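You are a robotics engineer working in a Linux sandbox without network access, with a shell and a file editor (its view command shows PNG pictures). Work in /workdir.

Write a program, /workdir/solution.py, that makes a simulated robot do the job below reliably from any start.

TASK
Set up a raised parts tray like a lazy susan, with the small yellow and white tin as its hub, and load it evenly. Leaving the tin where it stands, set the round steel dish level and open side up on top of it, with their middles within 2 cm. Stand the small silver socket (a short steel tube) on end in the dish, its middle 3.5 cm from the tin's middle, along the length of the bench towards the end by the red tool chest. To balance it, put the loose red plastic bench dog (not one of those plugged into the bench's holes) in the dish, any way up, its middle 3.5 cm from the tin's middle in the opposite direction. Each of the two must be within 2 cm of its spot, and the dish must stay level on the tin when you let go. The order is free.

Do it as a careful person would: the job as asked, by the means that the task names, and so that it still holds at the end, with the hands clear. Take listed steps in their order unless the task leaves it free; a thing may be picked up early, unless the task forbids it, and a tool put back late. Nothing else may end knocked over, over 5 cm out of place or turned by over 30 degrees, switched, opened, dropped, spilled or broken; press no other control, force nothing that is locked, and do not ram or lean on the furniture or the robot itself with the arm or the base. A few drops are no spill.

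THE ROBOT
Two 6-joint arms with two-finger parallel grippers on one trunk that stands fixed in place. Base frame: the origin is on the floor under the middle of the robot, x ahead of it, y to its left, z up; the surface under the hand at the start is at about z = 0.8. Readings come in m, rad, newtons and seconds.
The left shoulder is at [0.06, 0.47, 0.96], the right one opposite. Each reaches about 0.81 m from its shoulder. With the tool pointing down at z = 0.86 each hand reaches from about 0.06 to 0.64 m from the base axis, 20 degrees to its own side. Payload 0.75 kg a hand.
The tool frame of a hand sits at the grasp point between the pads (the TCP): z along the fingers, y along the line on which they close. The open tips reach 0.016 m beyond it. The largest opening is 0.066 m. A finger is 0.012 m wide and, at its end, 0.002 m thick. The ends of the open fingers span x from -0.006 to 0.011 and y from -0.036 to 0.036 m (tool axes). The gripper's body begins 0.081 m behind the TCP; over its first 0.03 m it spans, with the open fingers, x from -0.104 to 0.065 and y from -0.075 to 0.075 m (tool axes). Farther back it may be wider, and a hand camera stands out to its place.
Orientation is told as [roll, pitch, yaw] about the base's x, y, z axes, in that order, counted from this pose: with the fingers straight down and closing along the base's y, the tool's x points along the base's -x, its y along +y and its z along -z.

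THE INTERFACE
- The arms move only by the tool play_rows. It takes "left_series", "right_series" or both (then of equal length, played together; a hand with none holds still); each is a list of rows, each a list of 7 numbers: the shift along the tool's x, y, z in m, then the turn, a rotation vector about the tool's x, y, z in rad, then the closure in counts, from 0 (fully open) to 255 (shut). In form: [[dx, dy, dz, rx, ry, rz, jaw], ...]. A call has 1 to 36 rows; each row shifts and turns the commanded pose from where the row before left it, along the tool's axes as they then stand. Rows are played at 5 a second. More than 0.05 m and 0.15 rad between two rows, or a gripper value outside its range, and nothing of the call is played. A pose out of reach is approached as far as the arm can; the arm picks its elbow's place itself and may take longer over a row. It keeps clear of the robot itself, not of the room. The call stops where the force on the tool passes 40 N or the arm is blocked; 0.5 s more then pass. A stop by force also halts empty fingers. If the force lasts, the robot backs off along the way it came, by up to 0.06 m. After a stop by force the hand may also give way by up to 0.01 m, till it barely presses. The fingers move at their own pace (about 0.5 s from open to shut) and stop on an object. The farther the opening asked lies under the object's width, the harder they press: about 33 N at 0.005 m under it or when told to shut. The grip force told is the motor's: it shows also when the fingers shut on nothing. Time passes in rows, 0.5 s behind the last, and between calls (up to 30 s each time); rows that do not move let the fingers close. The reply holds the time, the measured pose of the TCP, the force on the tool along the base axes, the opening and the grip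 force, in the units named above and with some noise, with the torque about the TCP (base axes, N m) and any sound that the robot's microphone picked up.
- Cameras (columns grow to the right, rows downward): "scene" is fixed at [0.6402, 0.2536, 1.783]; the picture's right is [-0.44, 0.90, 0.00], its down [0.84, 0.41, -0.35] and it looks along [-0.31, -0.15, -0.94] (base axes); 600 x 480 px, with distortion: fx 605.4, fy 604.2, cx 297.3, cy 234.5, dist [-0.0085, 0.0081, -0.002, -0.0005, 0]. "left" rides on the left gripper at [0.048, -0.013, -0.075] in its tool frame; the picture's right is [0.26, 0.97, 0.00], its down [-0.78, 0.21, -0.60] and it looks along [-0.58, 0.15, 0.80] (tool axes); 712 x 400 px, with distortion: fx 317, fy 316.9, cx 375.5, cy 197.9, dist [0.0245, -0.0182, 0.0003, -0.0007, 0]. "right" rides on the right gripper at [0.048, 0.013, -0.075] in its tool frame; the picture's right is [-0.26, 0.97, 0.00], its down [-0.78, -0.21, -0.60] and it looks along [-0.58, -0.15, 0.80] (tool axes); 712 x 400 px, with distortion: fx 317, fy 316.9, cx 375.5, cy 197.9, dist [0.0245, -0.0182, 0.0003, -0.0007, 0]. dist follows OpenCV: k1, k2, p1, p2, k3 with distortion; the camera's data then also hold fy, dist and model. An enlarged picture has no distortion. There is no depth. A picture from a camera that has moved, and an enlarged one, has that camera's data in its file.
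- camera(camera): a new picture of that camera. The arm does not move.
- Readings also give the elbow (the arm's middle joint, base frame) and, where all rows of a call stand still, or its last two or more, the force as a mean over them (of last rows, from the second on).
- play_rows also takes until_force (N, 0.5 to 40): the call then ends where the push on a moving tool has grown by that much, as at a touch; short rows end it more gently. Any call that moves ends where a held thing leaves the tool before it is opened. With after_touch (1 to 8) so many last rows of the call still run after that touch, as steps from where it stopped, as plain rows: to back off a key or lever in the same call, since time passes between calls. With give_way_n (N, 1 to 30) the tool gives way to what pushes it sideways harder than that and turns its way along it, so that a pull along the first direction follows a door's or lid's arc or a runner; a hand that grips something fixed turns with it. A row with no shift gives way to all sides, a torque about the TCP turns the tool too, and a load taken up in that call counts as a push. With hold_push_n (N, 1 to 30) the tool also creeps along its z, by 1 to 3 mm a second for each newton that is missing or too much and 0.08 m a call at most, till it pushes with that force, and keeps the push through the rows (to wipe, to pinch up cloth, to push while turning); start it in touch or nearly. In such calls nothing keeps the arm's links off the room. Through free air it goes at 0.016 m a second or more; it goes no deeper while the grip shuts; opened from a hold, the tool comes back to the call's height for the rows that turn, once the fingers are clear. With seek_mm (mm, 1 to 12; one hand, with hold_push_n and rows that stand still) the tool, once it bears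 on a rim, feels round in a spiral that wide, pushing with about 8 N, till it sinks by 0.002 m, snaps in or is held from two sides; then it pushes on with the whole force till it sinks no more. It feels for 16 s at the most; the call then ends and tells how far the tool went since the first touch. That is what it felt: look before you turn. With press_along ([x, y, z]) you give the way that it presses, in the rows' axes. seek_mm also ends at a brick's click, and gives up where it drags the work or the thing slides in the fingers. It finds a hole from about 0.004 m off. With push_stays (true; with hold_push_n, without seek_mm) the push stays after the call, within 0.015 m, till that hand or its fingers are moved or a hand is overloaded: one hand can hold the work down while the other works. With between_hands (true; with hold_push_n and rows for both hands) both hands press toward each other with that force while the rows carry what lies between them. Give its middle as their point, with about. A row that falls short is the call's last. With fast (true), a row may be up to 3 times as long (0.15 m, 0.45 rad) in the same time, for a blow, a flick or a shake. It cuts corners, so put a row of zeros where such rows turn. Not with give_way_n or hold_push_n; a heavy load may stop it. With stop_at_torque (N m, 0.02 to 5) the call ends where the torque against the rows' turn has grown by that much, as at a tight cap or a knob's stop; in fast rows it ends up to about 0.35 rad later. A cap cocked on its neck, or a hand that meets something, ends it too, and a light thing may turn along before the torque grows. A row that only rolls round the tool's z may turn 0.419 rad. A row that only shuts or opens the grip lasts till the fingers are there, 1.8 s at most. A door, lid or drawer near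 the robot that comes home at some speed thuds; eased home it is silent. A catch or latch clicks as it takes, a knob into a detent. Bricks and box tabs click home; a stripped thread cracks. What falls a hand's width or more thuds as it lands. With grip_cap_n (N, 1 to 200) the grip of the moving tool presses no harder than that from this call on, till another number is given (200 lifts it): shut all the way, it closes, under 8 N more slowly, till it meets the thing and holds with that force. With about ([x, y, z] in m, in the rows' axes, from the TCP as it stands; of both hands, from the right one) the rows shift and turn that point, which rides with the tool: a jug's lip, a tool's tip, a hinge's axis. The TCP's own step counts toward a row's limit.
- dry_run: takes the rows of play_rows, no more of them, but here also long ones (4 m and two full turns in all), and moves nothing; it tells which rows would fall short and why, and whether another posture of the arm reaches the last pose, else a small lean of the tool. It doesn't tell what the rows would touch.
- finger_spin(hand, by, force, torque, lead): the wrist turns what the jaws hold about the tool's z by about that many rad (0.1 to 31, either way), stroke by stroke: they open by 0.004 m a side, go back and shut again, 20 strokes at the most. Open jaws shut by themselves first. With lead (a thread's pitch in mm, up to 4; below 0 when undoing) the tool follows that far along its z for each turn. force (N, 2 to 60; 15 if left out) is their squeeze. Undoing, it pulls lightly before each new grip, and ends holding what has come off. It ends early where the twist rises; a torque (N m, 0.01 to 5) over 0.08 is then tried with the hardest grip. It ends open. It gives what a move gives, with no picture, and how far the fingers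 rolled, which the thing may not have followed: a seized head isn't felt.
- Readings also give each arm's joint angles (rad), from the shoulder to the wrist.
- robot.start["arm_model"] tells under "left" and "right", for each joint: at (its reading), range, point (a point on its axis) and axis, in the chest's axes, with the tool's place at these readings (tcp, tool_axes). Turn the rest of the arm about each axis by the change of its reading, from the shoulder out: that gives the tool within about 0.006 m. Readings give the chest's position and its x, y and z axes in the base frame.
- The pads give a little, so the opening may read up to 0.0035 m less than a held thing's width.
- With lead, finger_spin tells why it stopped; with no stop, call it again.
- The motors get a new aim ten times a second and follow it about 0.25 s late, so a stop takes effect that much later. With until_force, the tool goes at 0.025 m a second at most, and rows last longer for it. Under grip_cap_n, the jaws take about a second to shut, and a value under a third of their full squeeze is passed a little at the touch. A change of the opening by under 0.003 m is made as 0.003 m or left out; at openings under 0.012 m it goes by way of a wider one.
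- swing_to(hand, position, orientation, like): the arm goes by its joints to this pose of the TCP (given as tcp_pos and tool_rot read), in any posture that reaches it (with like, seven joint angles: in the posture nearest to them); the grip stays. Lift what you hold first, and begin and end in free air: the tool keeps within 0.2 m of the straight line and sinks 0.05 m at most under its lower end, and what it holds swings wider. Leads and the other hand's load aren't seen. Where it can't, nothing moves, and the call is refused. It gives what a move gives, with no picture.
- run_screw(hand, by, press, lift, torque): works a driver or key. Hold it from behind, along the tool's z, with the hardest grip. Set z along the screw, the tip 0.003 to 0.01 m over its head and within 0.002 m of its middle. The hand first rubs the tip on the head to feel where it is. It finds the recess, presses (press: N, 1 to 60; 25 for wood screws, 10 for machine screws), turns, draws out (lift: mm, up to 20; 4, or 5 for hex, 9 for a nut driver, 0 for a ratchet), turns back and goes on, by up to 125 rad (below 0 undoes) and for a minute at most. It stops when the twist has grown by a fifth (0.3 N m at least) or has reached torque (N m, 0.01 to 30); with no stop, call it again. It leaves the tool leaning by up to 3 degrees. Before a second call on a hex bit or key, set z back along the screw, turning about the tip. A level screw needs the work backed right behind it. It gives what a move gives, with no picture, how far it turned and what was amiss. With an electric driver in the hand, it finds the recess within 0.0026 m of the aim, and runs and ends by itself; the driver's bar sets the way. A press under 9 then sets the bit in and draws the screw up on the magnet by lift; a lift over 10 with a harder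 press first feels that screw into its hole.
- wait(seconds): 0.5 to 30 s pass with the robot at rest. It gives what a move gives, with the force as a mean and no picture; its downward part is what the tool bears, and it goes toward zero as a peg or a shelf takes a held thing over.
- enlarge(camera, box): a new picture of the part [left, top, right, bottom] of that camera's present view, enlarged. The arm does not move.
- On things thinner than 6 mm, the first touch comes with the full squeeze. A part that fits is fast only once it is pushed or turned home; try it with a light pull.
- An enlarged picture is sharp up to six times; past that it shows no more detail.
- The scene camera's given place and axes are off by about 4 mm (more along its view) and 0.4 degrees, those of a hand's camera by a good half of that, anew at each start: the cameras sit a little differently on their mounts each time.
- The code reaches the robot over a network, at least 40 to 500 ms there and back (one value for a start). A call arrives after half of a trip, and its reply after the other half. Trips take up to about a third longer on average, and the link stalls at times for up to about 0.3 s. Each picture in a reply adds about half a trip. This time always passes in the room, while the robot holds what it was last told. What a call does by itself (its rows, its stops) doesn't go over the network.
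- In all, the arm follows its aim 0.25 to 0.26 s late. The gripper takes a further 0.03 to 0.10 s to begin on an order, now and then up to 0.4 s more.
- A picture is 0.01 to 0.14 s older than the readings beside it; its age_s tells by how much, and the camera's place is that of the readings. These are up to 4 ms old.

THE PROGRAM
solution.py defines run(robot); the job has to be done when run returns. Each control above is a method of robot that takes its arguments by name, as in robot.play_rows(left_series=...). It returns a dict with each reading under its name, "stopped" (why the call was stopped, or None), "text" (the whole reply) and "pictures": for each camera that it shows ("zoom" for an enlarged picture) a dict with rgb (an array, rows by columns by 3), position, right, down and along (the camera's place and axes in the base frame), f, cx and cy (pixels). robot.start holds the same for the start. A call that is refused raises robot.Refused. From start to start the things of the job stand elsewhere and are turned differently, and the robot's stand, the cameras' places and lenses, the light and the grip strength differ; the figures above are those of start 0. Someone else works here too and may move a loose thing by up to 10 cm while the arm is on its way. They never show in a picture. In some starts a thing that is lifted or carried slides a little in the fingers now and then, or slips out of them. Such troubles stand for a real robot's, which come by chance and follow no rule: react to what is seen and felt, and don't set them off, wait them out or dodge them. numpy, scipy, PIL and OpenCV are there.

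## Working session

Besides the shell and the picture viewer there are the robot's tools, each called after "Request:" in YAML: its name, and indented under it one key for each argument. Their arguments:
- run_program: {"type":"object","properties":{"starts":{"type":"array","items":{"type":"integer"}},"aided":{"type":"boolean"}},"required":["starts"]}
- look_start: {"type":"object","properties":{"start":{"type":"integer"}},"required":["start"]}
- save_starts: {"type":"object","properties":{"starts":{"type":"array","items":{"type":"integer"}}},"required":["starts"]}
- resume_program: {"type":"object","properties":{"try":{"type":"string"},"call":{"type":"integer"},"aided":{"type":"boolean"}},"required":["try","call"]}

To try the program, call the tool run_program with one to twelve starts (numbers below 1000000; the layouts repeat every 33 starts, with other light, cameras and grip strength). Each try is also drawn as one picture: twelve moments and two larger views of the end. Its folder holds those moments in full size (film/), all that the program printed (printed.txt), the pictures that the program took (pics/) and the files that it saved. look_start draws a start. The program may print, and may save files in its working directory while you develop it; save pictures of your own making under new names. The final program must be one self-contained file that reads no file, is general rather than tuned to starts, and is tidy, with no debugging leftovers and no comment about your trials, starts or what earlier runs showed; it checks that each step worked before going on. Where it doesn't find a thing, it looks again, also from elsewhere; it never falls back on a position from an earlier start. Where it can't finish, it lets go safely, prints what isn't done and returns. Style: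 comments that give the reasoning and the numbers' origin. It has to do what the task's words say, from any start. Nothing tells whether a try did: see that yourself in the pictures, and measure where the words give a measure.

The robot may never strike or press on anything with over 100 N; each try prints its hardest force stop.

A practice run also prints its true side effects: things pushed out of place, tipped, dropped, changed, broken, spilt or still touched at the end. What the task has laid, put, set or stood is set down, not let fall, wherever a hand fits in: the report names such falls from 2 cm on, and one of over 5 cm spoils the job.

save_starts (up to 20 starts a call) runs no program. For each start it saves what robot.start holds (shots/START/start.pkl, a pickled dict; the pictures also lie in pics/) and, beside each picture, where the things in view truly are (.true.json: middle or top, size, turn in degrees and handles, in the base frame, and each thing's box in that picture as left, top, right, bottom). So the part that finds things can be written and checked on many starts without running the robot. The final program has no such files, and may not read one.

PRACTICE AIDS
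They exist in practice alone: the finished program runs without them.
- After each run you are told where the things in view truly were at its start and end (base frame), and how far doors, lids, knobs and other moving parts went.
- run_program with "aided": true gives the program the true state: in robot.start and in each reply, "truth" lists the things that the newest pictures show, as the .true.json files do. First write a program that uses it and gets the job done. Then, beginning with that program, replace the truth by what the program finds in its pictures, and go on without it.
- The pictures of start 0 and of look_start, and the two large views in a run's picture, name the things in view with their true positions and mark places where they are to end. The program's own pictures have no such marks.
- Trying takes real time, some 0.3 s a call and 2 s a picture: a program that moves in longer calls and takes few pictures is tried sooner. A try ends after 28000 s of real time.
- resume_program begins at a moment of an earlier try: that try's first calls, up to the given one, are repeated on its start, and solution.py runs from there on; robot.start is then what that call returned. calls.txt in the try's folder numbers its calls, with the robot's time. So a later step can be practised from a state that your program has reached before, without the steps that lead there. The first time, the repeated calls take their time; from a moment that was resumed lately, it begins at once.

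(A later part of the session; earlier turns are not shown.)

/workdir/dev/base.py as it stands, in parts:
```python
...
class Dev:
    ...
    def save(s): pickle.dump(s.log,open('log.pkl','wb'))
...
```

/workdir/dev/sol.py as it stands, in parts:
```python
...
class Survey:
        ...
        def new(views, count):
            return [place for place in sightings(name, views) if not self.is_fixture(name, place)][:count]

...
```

View /workdir/runs/030_start26/film.png

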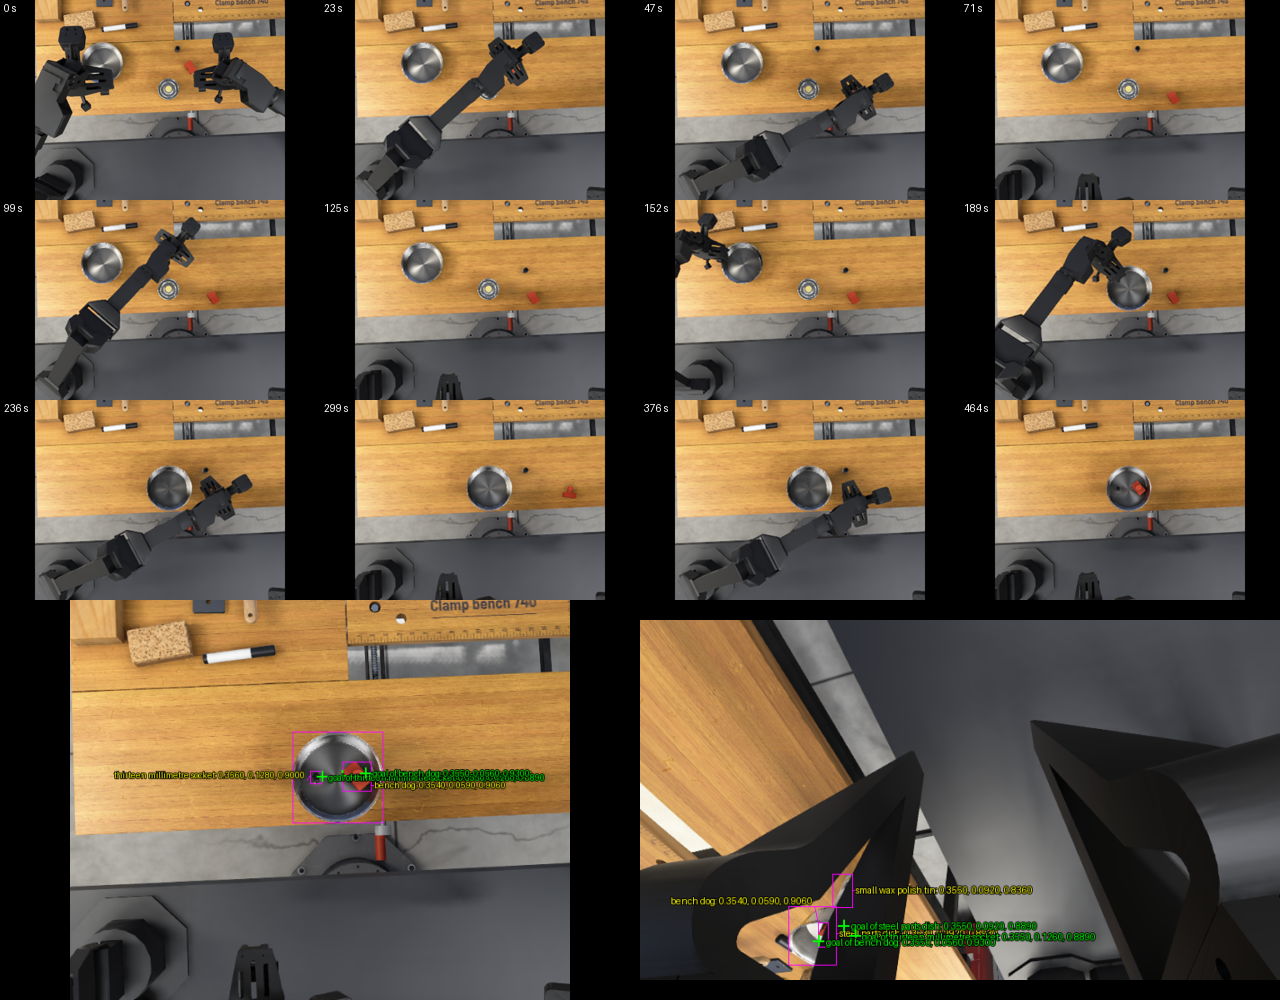

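View /workdir/runs/030_start29/film.png

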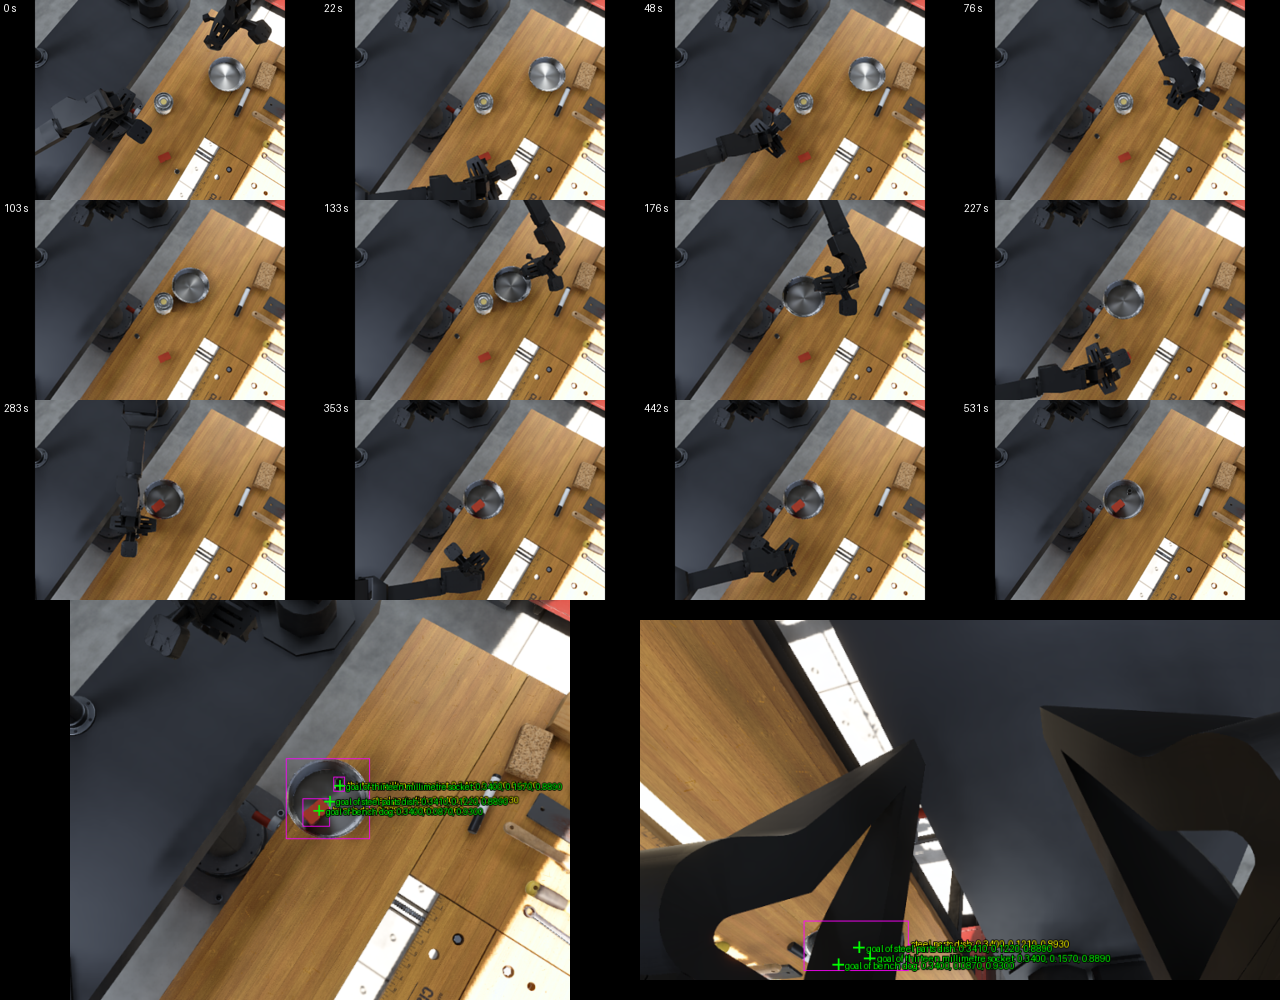

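Request:
run_program:
  starts: [30,31,32]

```text
start 30: the program ran to its end; ended at 232 s after 152 calls; force stops 0; side effects: none; picture: runs/031_start30/film.png
truly, at the start (base frame, m): steel parts dish middle [0.412, 0.141, 0.821], turned 105.0 degrees; small wax polish tin middle [0.419, -0.045, 0.836], turned -90.0 degrees; thirteen millimetre socket middle [0.516, -0.175, 0.814], turned 71.0 degrees; bench dog middle [0.442, -0.121, 0.82], turned -68.0 degrees; left vice crank middle [0.353, 0.049, 0.739], turned to 0.0 degrees (shut -144.0, open 4680.0); marker cap middle [0.605, 0.265, 0.81], turned 5.0 degrees; marker pen middle [0.6, 0.316, 0.809], turned 5.0 degrees
truly, at the end (base frame, m): steel parts dish middle [0.421, -0.049, 0.893], turned 128.0 degrees; small wax polish tin middle [0.42, -0.047, 0.836], turned -91.0 degrees; thirteen millimetre socket middle [0.421, -0.009, 0.9], turned 55.0 degrees; bench dog middle [0.418, -0.081, 0.906], turned -105.0 degrees
truly, parts that move: left vice crank turns from -144 (shut) to 4680 (open) degrees: 0 at the start, 0 to 0 on the way, 0 at the end; vice jaw slides from -2 (shut) to 65 (open) mm: 0 at the start, 0 to 0 on the way, 0 at the end; right vice crank turns from -144 (shut) to 4680 (open) degrees: 0 at the start, 0 to 0 on the way, 0 at the end
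The dish is on the tin, with the socket and the dog at their spots.

start 31: the program ran to its end; ended at 266 s after 183 calls; force stops 0; side effects: none; picture: runs/031_start31/film.png
truly, at the start (base frame, m): steel parts dish middle [0.443, 0.363, 0.821], turned 177.0 degrees; small wax polish tin middle [0.409, 0.118, 0.836], turned -90.0 degrees; thirteen millimetre socket middle [0.518, -0.051, 0.814], turned -6.0 degrees; bench dog middle [0.376, -0.105, 0.82], turned -125.0 degrees; left vice crank middle [0.353, -0.001, 0.739], turned to 0.0 degrees (shut -144.0, open 4680.0); marker pen middle [0.6, 0.266, 0.809], turned 5.0 degrees; marker cap middle [0.605, 0.215, 0.81], turned 5.0 degrees; sanding block middle [0.625, 0.405, 0.815], turned -82.0 degrees
truly, at the end (base frame, m): steel parts dish middle [0.411, 0.118, 0.893], turned 133.0 degrees; small wax polish tin middle [0.409, 0.118, 0.836], turned -90.0 degrees; thirteen millimetre socket middle [0.41, 0.152, 0.9], turned -48.0 degrees; bench dog middle [0.408, 0.086, 0.906], turned -180.0 degrees
truly, parts that move: left vice crank turns from -144 (shut) to 4680 (open) degrees: 0 at the start, 0 to 0 on the way, 0 at the end; vice jaw slides from -2 (shut) to 65 (open) mm: 0 at the start, 0 to 0 on the way, 0 at the end
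Setback: the socket is not where it was.
The dish is on the tin, with the socket and the dog at their spots.

start 32: the program ran to its end; ended at 517 s after 247 calls; force stops 0; side effects: dog on the floor; dog was dropped, not set down; picture: runs/031_start32/film.png
truly, at the start (base frame, m): steel parts dish middle [0.401, 0.243, 0.821], turned -47.0 degrees; small wax polish tin middle [0.387, -0.01, 0.836], turned -90.0 degrees; thirteen millimetre socket middle [0.473, -0.21, 0.814], turned 125.0 degrees; bench dog middle [0.313, -0.029, 0.82], turned 81.0 degrees; left vice crank middle [0.353, -0.051, 0.739], turned to 0.0 degrees (shut -144.0, open 4680.0); marker cap middle [0.605, 0.165, 0.81], turned 5.0 degrees; marker pen middle [0.6, 0.216, 0.809], turned 5.0 degrees; sanding block middle [0.625, 0.355, 0.815], turned -82.0 degrees
truly, at the end (base frame, m): steel parts dish middle [0.387, -0.011, 0.893], turned -24.0 degrees; small wax polish tin middle [0.388, -0.011, 0.836], turned -90.0 degrees; thirteen millimetre socket middle [0.473, -0.21, 0.814], turned 125.0 degrees
truly, parts that move: left vice crank turns from -144 (shut) to 4680 (open) degrees: 0 at the start, 0 to 0 on the way, 0 at the end; vice jaw slides from -2 (shut) to 65 (open) mm: 0 at the start, 0 to 0 on the way, 0 at the end; right vice crank turns from -144 (shut) to 4680 (open) degrees: 0 at the start, 0 to 0 on the way, 0 at the end
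Setback: the right arm was stopped: stopped in row 6 (right hand): the held thing left the tool; the commanded pose is now the measured one.
Setback: the dog is not where it was.
Setback: the dog is not where it was.
Setback: the dog is not where it was.
Setback: the dog is not where it was.
Setback: the dog is not where it was.
Setback: the dog is not where it was.
Setback: the dog is not where it was.
Setback: the dog is not where it was.
Setback: the dog is not where it was.
Setback: the dog is not where it was.
Setback: the dog is not where it was.
Setback: the dog is not where it was.
Setback: the dog is not where it was.
Setback: the dog is not where it was.
Setback: the dog is not where it was.
Not done: the dog and the socket.
```

View /workdir/runs/031_start32/film.png

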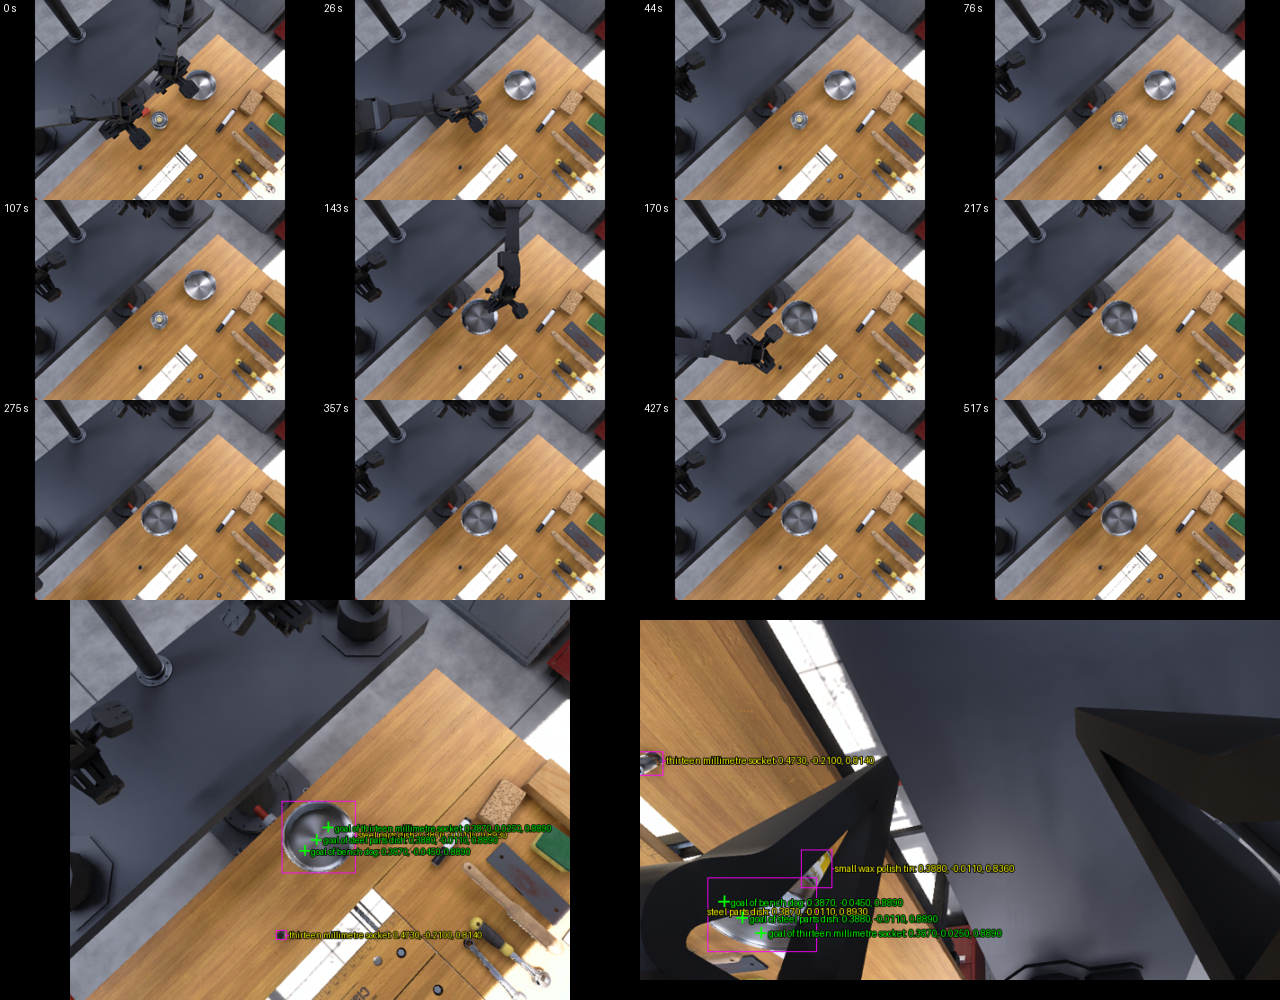

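```bash
cd /workdir && ls runs/031_start32 runs/031_start32/pics | head -150; cut -c1-220 runs/031_start32/calls.txt | sed -n 1,140p
```

```text
runs/031_start32:
calls.txt
film
film.png
pics
printed.txt
solution.py

runs/031_start32/pics:
000_left.json
000_left.png
000_right.json
000_right.png
000_scene.json
000_scene.png
003_zoom.json
003_zoom.png
004_zoom.json
004_zoom.png
005_zoom.json
005_zoom.png
006_zoom.json
006_zoom.png
007_zoom.json
007_zoom.png
008_zoom.json
008_zoom.png
009_zoom.json
009_zoom.png
011_zoom.json
011_zoom.png
012_zoom.json
012_zoom.png
013_zoom.json
013_zoom.png
014_zoom.json
014_zoom.png
015_zoom.json
015_zoom.png
019_right.json
019_right.png
023_right.json
023_right.png
025_right.json
025_right.png
028_right.json
028_right.png
031_right.json
031_right.png
037_zoom.json
037_zoom.png
038_zoom.json
038_zoom.png
039_zoom.json
039_zoom.png
040_zoom.json
040_zoom.png
041_zoom.json
041_zoom.png
042_zoom.json
042_zoom.png
043_zoom.json
043_zoom.png
044_zoom.json
044_zoom.png
045_zoom.json
045_zoom.png
046_zoom.json
046_zoom.png
047_zoom.json
047_zoom.png
048_zoom.json
048_zoom.png
049_zoom.json
049_zoom.png
051_zoom.json
051_zoom.png
055_right.json
055_right.png
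062_right.json
062_right.png
069_left.json
069_left.png
076_left.json
076_left.png
080_zoom.json
080_zoom.png
084_left.json
084_left.png
087_left.json
087_left.png
090_left.json
090_left.png
092_left.json
092_left.png
095_left.json
095_left.png
096_zoom.json
096_zoom.png
099_left.json
099_left.png
100_zoom.json
100_zoom.png
101_zoom.json
101_zoom.png
103_left.json
103_left.png
104_zoom.json
104_zoom.png
108_left.json
108_left.png
122_zoom.json
122_zoom.png
123_zoom.json
123_zoom.png
124_zoom.json
124_zoom.png
128_right.json
128_right.png
134_right.json
134_right.png
139_zoom.json
139_zoom.png
140_zoom.json
140_zoom.png
141_zoom.json
141_zoom.png
146_right.json
146_right.png
151_zoom.json
151_zoom.png
152_zoom.json
152_zoom.png
153_zoom.json
153_zoom.png
157_right.json
157_right.png
161_zoom.json
161_zoom.png
162_zoom.json
162_zoom.png
164_zoom.json
164_zoom.png
167_right.json
167_right.png
172_zoom.json
172_zoom.png
173_zoom.json
173_zoom.png
174_zoom.json
1 2.0 s swing_to
2 3.6 s swing_to
3 3.6 s enlarge
4 3.8 s enlarge
5 4.1 s enlarge
6 4.3 s enlarge
7 4.5 s enlarge
8 4.9 s enlarge
9 5.1 s enlarge
10 5.4 s enlarge
11 6.0 s enlarge
12 6.7 s enlarge
13 7.2 s enlarge
14 8.6 s enlarge
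15 11.6 s play_rows
16 16.4 s play_rows
17 16.5 s camera
18 20.2 s play_rows
19 21.8 s play_rows
20 21.9 s camera
21 24.1 s play_rows
22 24.1 s camera
23 26.1 s play_rows
24 26.1 s camera
25 29.4 s play_rows
26 30.8 s play_rows
27 30.9 s camera
28 33.5 s play_rows
29 38.3 s play_rows
30 39.1 s swing_to
31 39.1 s enlarge
32 39.6 s enlarge
33 39.9 s enlarge
34 41.0 s enlarge
35 41.1 s enlarge
36 41.3 s enlarge
37 41.5 s enlarge
38 41.7 s enlarge
39 42.0 s enlarge
40 42.2 s enlarge
41 42.6 s enlarge
42 43.2 s enlarge
43 44.2 s enlarge
44 45.1 s enlarge
45 47.6 s play_rows
46 54.3 s play_rows
47 54.3 s camera
48 61.6 s play_rows
49 62.4 s swing_to
50 63.9 s play_rows
51 69.5 s play_rows
52 69.6 s camera
53 76.0 s play_rows
54 76.8 s swing_to
55 78.5 s play_rows
56 84.2 s play_rows
57 84.2 s camera
58 90.6 s play_rows
59 91.4 s swing_to
60 92.8 s play_rows
61 99.4 s play_rows
62 99.4 s camera
63 106.7 s play_rows
64 107.5 s swing_to
65 109.9 s enlarge
66 112.2 s play_rows
67 118.4 s play_rows
68 118.4 s camera
69 120.9 s play_rows
70 122.5 s play_rows
71 122.5 s camera
72 124.6 s play_rows
73 124.7 s camera
74 127.0 s play_rows
75 127.0 s camera
76 129.2 s play_rows
77 130.6 s play_rows
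78 130.6 s camera
79 131.0 s enlarge
80 134.4 s play_rows
81 134.4 s camera
82 134.9 s enlarge
83 136.2 s enlarge
84 139.8 s play_rows
85 139.8 s camera
86 140.3 s enlarge
87 143.2 s play_rows
88 144.2 s play_rows
89 144.2 s camera
90 145.9 s play_rows
91 146.9 s play_rows
92 148.0 s play_rows
93 149.0 s play_rows
94 149.9 s play_rows
95 150.9 s play_rows
96 152.1 s play_rows
97 154.0 s play_rows
98 156.0 s play_rows
99 161.0 s play_rows
100 161.8 s swing_to
101 161.8 s enlarge
102 162.3 s enlarge
103 163.5 s enlarge
104 164.9 s play_rows
105 169.5 s play_rows
106 169.6 s camera
107 174.9 s play_rows
108 175.7 s swing_to
109 178.2 s play_rows
110 184.0 s play_rows
111 184.1 s camera
112 188.5 s play_rows
113 194.1 s play_rows
114 194.9 s swing_to
115 194.9 s enlarge
116 195.4 s enlarge
117 196.7 s enlarge
118 198.9 s play_rows
119 204.6 s play_rows
120 206.9 s play_rows
121 207.0 s camera
122 216.7 s play_rows
123 218.1 s play_rows
124 220.6 s swing_to
125 220.6 s enlarge
126 221.2 s enlarge
127 222.5 s enlarge
128 224.6 s play_rows
129 231.3 s play_rows
130 231.4 s camera
131 235.8 s play_rows
132 242.6 s play_rows
133 243.3 s swing_to
134 243.4 s enlarge
135 243.9 s enlarge
136 245.2 s enlarge
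137 247.1 s play_rows
138 253.4 s play_rows
139 253.5 s camera
140 258.1 s play_rows
```

```bash
cd /workdir && wc -l src/*.py && cat src/1_*.py
```

```text
  277 src/1_geometry.py
  419 src/2_vision.py
  196 src/3_arm.py
  229 src/4_plan.py
  452 src/5_job.py
 1573 total
"""Set the steel dish on the tin, then load it with the bench dog and the socket.

The program works in rounds: survey the bench, pick the next thing that is not
at its spot, plan a grasp and a set-down that are in reach and clear of
everything else, and carry them out. Every round begins with a new survey, so a
thing that was moved, has slipped or stands badly is simply dealt with again.

The arms' readings are off by several degrees and millimetres. The wood of the
bench top corrects them: the scene camera maps its grain, and each picture of a
hand camera is matched to that map. All places below are in the map's frame,
which is the base frame as the scene camera gives it. Units are m and rad.
"""
import copy
import functools
import itertools
from dataclasses import dataclass, field, replace

import cv2
import numpy as np
from scipy.optimize import approx_fprime, least_squares
from scipy.spatial.transform import Rotation

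BENCH = 0.80                         # height of the bench top
UP = np.array([0.0, 0.0, 1.0])
FINGERS_DOWN = np.diag([-1.0, 1.0, -1.0])    # the tool's axes at roll = pitch = yaw = 0

# The task's measures.
SPOT_RADIUS = 0.035
TOLERANCE = 0.02

# Sizes of the things, measured in close-up pictures.
TIN_RADIUS, TIN_HEIGHT = 0.037, 0.072
STICKER_RADIUS, STICKER_HEIGHT = 0.011, 0.069     # the yellow dot on the tin's lid
LABEL_HEIGHT = 0.0075                             # where its label begins, with a yellow band
DISH_RADIUS, DISH_HEIGHT = 0.075, 0.042
FLOOR_RADIUS, FLOOR_HEIGHT = 0.063, 0.014         # the dish's floor lies on a thick foot
BEAD, SHEET = 0.0018, 0.002                       # the radius of its rolled rim; its wall's thickness
WALL_SLOPE = np.arctan2(DISH_RADIUS - BEAD - FLOOR_RADIUS, DISH_HEIGHT - FLOOR_HEIGHT)
SOCKET_RADIUS, SOCKET_HEIGHT, BORE_RADIUS = 0.009, 0.028, 0.0069
HEAD = np.array([0.044, 0.027, 0.016])            # the dog is this block on a round peg
PEG_RADIUS, DOG_HEIGHT = 0.0095, 0.041
HEAD_MIDDLE = UP * (DOG_HEIGHT - HEAD[2]) / 2

# The gripper, from the robot's description.
WIDEST = 0.066
PINCH = np.array([0.003, 0, 0.011])  # the fingers toe in, so they hold here, 5 mm behind their tips
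PLAY = 0.024                         # the fingers open this much wider than the thing
WRIST = 0.2                          # from the wrist's middle to the TCP (arm model)


class Setback(Exception):
    """A step did not work out; the next round starts again from a survey."""


def turn(vector):
    """Rotation matrices of rotation vectors."""
    return Rotation.from_rotvec(vector).as_matrix()


def turn_vector(matrix):
    return Rotation.from_matrix(matrix).as_rotvec()


def unit(vector):
    return vector / (np.linalg.norm(vector, axis=-1, keepdims=True) + 1e-12)


def apart(a, b):
    """Horizontal distance."""
    return np.linalg.norm((np.asarray(a) - b)[..., :2], axis=-1)


def ramp(value, low, high):
    return np.clip((value - low) / (high - low), 0, 1)


def blur(image, sigma):
    return cv2.GaussianBlur(image, (0, 0), sigma)


def attitude(yaw, tilt=0.0, roll=0.0):
    """Tool axes: fingers down, tilted forward about the closing line, rolled sideways, yawed."""
    return turn(yaw * UP) @ turn([roll, 0, 0]) @ turn([0, -tilt, 0]) @ FINGERS_DOWN


@dataclass
class Pose:
    """A place, and three axes as the columns of a matrix."""
    place: np.ndarray
    axes: np.ndarray = field(default_factory=lambda: np.eye(3))

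    def to_world(self, points):
        return self.place + np.asarray(points) @ self.axes.T

    def to_local(self, points):
        return (np.asarray(points) - self.place) @ self.axes

    def carry(self, local):
        """Where a pose given in this frame lies in the world."""
        return replace(local, place=self.to_world(local.place), axes=self.axes @ local.axes)

    def relative(self, pose):
        """A world pose as seen from this frame."""
        return replace(pose, place=self.to_local(pose.place), axes=self.axes.T @ pose.axes)

    def inverse(self):
        return Pose(-self.place @ self.axes, self.axes.T)

    def shifted(self, shift):
        return replace(self, place=self.place + shift)

    def backed(self, distance):
        return self.shifted(-distance * self.axes[:, 2])

    def angle_to(self, other):
        return np.linalg.norm(turn_vector(self.axes.T @ other.axes))


def stacked(poses):
    return np.array([pose.place for pose in poses]), np.array([pose.axes for pose in poses])


def placed(points, places, axes):
    """Local points at each of many poses."""
    return places[:, None] + points @ axes.transpose(0, 2, 1)


def ring(radius, height, count=24):
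    """A closed circle about the z axis, anticlockwise from above."""
    angle = np.linspace(0, 2 * np.pi, count + 1)
    return np.stack([radius * np.cos(angle), radius * np.sin(angle), np.full(count + 1, height)], -1)


def block(half_x, half_y, low, high):
    return np.array([[x, y, z] for x in (-half_x, half_x) for y in (-half_y, half_y) for z in (low, high)])


def rod(radius, low, high, count=12):
    return np.vstack([ring(radius, low, count), ring(radius, high, count)])


# Each thing as convex parts about its middle, with its own z along its axis.
# The dog's head has rounded corners, hence two blocks that each fall short by 2 mm.
PARTS = {
    "tin": [rod(TIN_RADIUS, -TIN_HEIGHT / 2, TIN_HEIGHT / 2)],
    "dish": [np.vstack([ring(DISH_RADIUS, DISH_HEIGHT / 2), ring(FLOOR_RADIUS, -DISH_HEIGHT / 2)])],
    "socket": [rod(SOCKET_RADIUS, -SOCKET_HEIGHT / 2, SOCKET_HEIGHT / 2)],
    "dog": [np.vstack([block(HEAD[0] / 2 - x, HEAD[1] / 2 - y, DOG_HEIGHT / 2 - HEAD[2], DOG_HEIGHT / 2)
                       for x, y in ((0, 0.002), (0.002, 0))]),
            rod(PEG_RADIUS, -DOG_HEIGHT / 2, DOG_HEIGHT / 2 - HEAD[2])],
}

# How each thing can rest, as a turn from upright. The dog: on its peg, on its head, on a
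# long side, on a short side, or leaning on a short side's edge and the peg's end.
RESTS = {
    "tin": [[0, 0, 0]],
    "dish": [[0, 0, 0]],
    "socket": [[0, 0, 0], [np.pi / 2, 0, 0]],
    "dog": [[0, 0, 0], [np.pi, 0, 0], [np.pi / 2, 0, 0], [0, np.pi / 2, 0],
            [0, np.pi / 2 - np.arctan2(HEAD[0] / 2 - PEG_RADIUS, DOG_HEIGHT - HEAD[2]), 0]],
}

# For each thing: the fit that an unrelated pattern can reach, and the fit of a plain view of the thing.
# In the dish the socket has no wood round it to stand out from, so both are lower there.
FITS = {"dish": (0.4, 0.6), "tin": (0.35, 0.5), "dog": (0.65, 0.8),
        "socket": (0.65, 0.87), "socket in the dish": (0.48, 0.68)}


def rod_distance(points, radius, low, high):
    radial = np.hypot(points[..., 0], points[..., 1]) - radius
    axial = np.abs(points[..., 2] - (low + high) / 2) - (high - low) / 2
    return np.hypot(np.maximum(radial, 0), np.maximum(axial, 0)) + np.minimum(np.maximum(radial, axial), 0)


@dataclass
class Thing(Pose):
    """One of the four things at a pose (of its middle), and how well a picture bore that out."""
    name: str = ""
    fit: float = 0.0

    @classmethod
    def resting(cls, name, where, support, rest=(0, 0, 0), yaw=0.0):
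        return cls(np.array([where[0], where[1], 0.0]), turn(yaw * UP) @ turn(rest), name).set_on(support)

    def set_on(self, support):
        return self.shifted(UP * (support - self.foot))

    @property
    def points(self):
        return self.to_world(np.vstack(PARTS[self.name]))

    @property
    def foot(self):
        return self.points[:, 2].min()

    @property
    def top(self):
        return self.points[:, 2].max()

    @property
    def is_raised(self):
        """Whether it stands on the tin or in the dish."""
        return self.foot > BENCH + 0.005

    @property
    def lean(self):
        """Angle between the thing's axis and the vertical, either way up."""
        return np.arccos(min(1.0, abs(self.axes[2, 2])))

    @property
    def certainty(self):
        """The fit on the scale of FITS, from 0 to 1."""
        low, high = FITS["socket in the dish" if self.name == "socket" and self.is_raised else self.name]
        return (self.fit - low) / (high - low)

    def distance(self, points):
        """From the thing's surface to each point; below zero inside."""
        local = self.to_local(points)
        if self.name == "tin":
            return rod_distance(local, TIN_RADIUS, -TIN_HEIGHT / 2, TIN_HEIGHT / 2)
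        if self.name == "socket":
            return rod_distance(local, SOCKET_RADIUS, -SOCKET_HEIGHT / 2, SOCKET_HEIGHT / 2)
        if self.name == "dog":
            over = np.abs(local - HEAD_MIDDLE) - HEAD / 2
            head = np.linalg.norm(np.maximum(over, 0), axis=-1) + np.minimum(over.max(-1), 0)
            return np.minimum(head, rod_distance(local, PEG_RADIUS, -DOG_HEIGHT / 2, HEAD_MIDDLE[2]))
        # The dish: its foot, and its wall as a thin cone from the floor's edge to the rim.
        floor = FLOOR_HEIGHT - DISH_HEIGHT / 2
        wall = np.array([DISH_RADIUS - BEAD - FLOOR_RADIUS, DISH_HEIGHT - FLOOR_HEIGHT])
        section = np.stack([np.hypot(local[..., 0], local[..., 1]) - FLOOR_RADIUS, local[..., 2] - floor], -1)
        nearest = np.clip(section @ wall / (wall @ wall), 0, 1)[..., None] * wall
        return np.minimum(np.linalg.norm(section - nearest, axis=-1) - 0.001,
                          rod_distance(local, FLOOR_RADIUS, -DISH_HEIGHT / 2, floor))


# A finger's sections, measured in side views: place along the tool's z, half width,
# and how far its inner and outer faces lie beyond half the opening.
FINGER = np.array([[0.016, 0.005, 0.000, 0.002], [0.008, 0.008, 0.000, 0.005], [0.000, 0.010, 0.001, 0.009],
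                   [-0.010, 0.013, 0.002, 0.013], [-0.020, 0.016, 0.002, 0.017], [-0.030, 0.019, 0.003, 0.022],
                   [-0.042, 0.026, 0.004, 0.025], [-0.055, 0.029, 0.005, 0.025]])


def finger_points(opening, side):
    return np.array([[PINCH[0] + x * half, side * (opening / 2 + face), z] for z, half, inner, outer in FINGER
                     for x in (-1, 0, 1) for face in (inner, outer)])


def fingertip_outline(opening, side):
    """A fingertip's silhouette as its own hand's camera sees it (fitted to that camera's pictures)."""
    corners = np.array([[12.2, 15.1, -8.4], [8.2, 0.4, 16.0], [-1.9, 0.3, 16.0], [-10.9, 2.9, -8.4]]) / 1000
    line = np.vstack([np.linspace(a, b, 16, endpoint=False) for a, b in zip(corners, corners[1:])])
    return (line + [0, opening / 2, 0]) * [1, side, 1]


def sheet_points(xs, ys, z):
    return np.array([[x, y, z] for x in xs for y in ys])


# The faces of the hand's body that look towards the fingertips, from the same side views.
BODY = np.vstack([
    sheet_points((-0.02, 0, 0.02), np.linspace(-0.078, 0.078, 11), -0.067),       # finger rail
    sheet_points((-0.038, 0.032), np.linspace(-0.078, 0.078, 7), -0.088),         # its back plate
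    sheet_points((0.04, 0.054, 0.065), (-0.024, -0.008, 0.008, 0.024), -0.072),   # camera
    sheet_points((-0.117, -0.1), (-0.027, 0, 0.027), -0.097),                     # bracket opposite it
    sheet_points((-0.08, -0.06), (-0.027, 0, 0.027), -0.108),
    ring(0.04, -0.14, 8), ring(0.045, -WRIST, 8)])                                # wrist


def hand_points(opening):
    return np.vstack([finger_points(opening, 1), finger_points(opening, -1), BODY])


def finger_hulls(opening, side):
    """Two convex bodies that cover a finger in its own hand's pictures: its blade and its holder."""
    blade = [[PINCH[0] + x * half, inner, z] for z, half, inner, _ in FINGER for x in (-1, 1)] + [[0.0165, 0.031, -0.035]]
    holder = [[x, y, z] for x in (-0.03, 0.022) for y in (0.008, 0.036) for z in (-0.04, -0.06)]
    return [(np.array(part) + [0, opening / 2, 0]) * [1, side, 1] for part in (blade, holder)]
```

```bash
cd /workdir && ls runs/031_start32/film && python - <<'E'
from PIL import Image
import glob
d='runs/031_start32/pics/'
names=['019_right','023_right','025_right','028_right','031_right','003_zoom']
ims=[Image.open(d+n+'.png').convert('RGB') for n in names]
W=712;H=400
S=Image.new('RGB',(W*2,H*3))
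for i,im in enumerate(ims):
    im.thumbnail((W,H)); S.paste(im,((i%2)*W,(i//2)*H))
S.save('/tmp/s32.png')
E
```

```text
00_0s.png
01_26s.png
02_44s.png
03_76s.png
04_107s.png
05_143s.png
06_170s.png
07_217s.png
08_275s.png
09_357s.png
10_427s.png
11_517s.png
```

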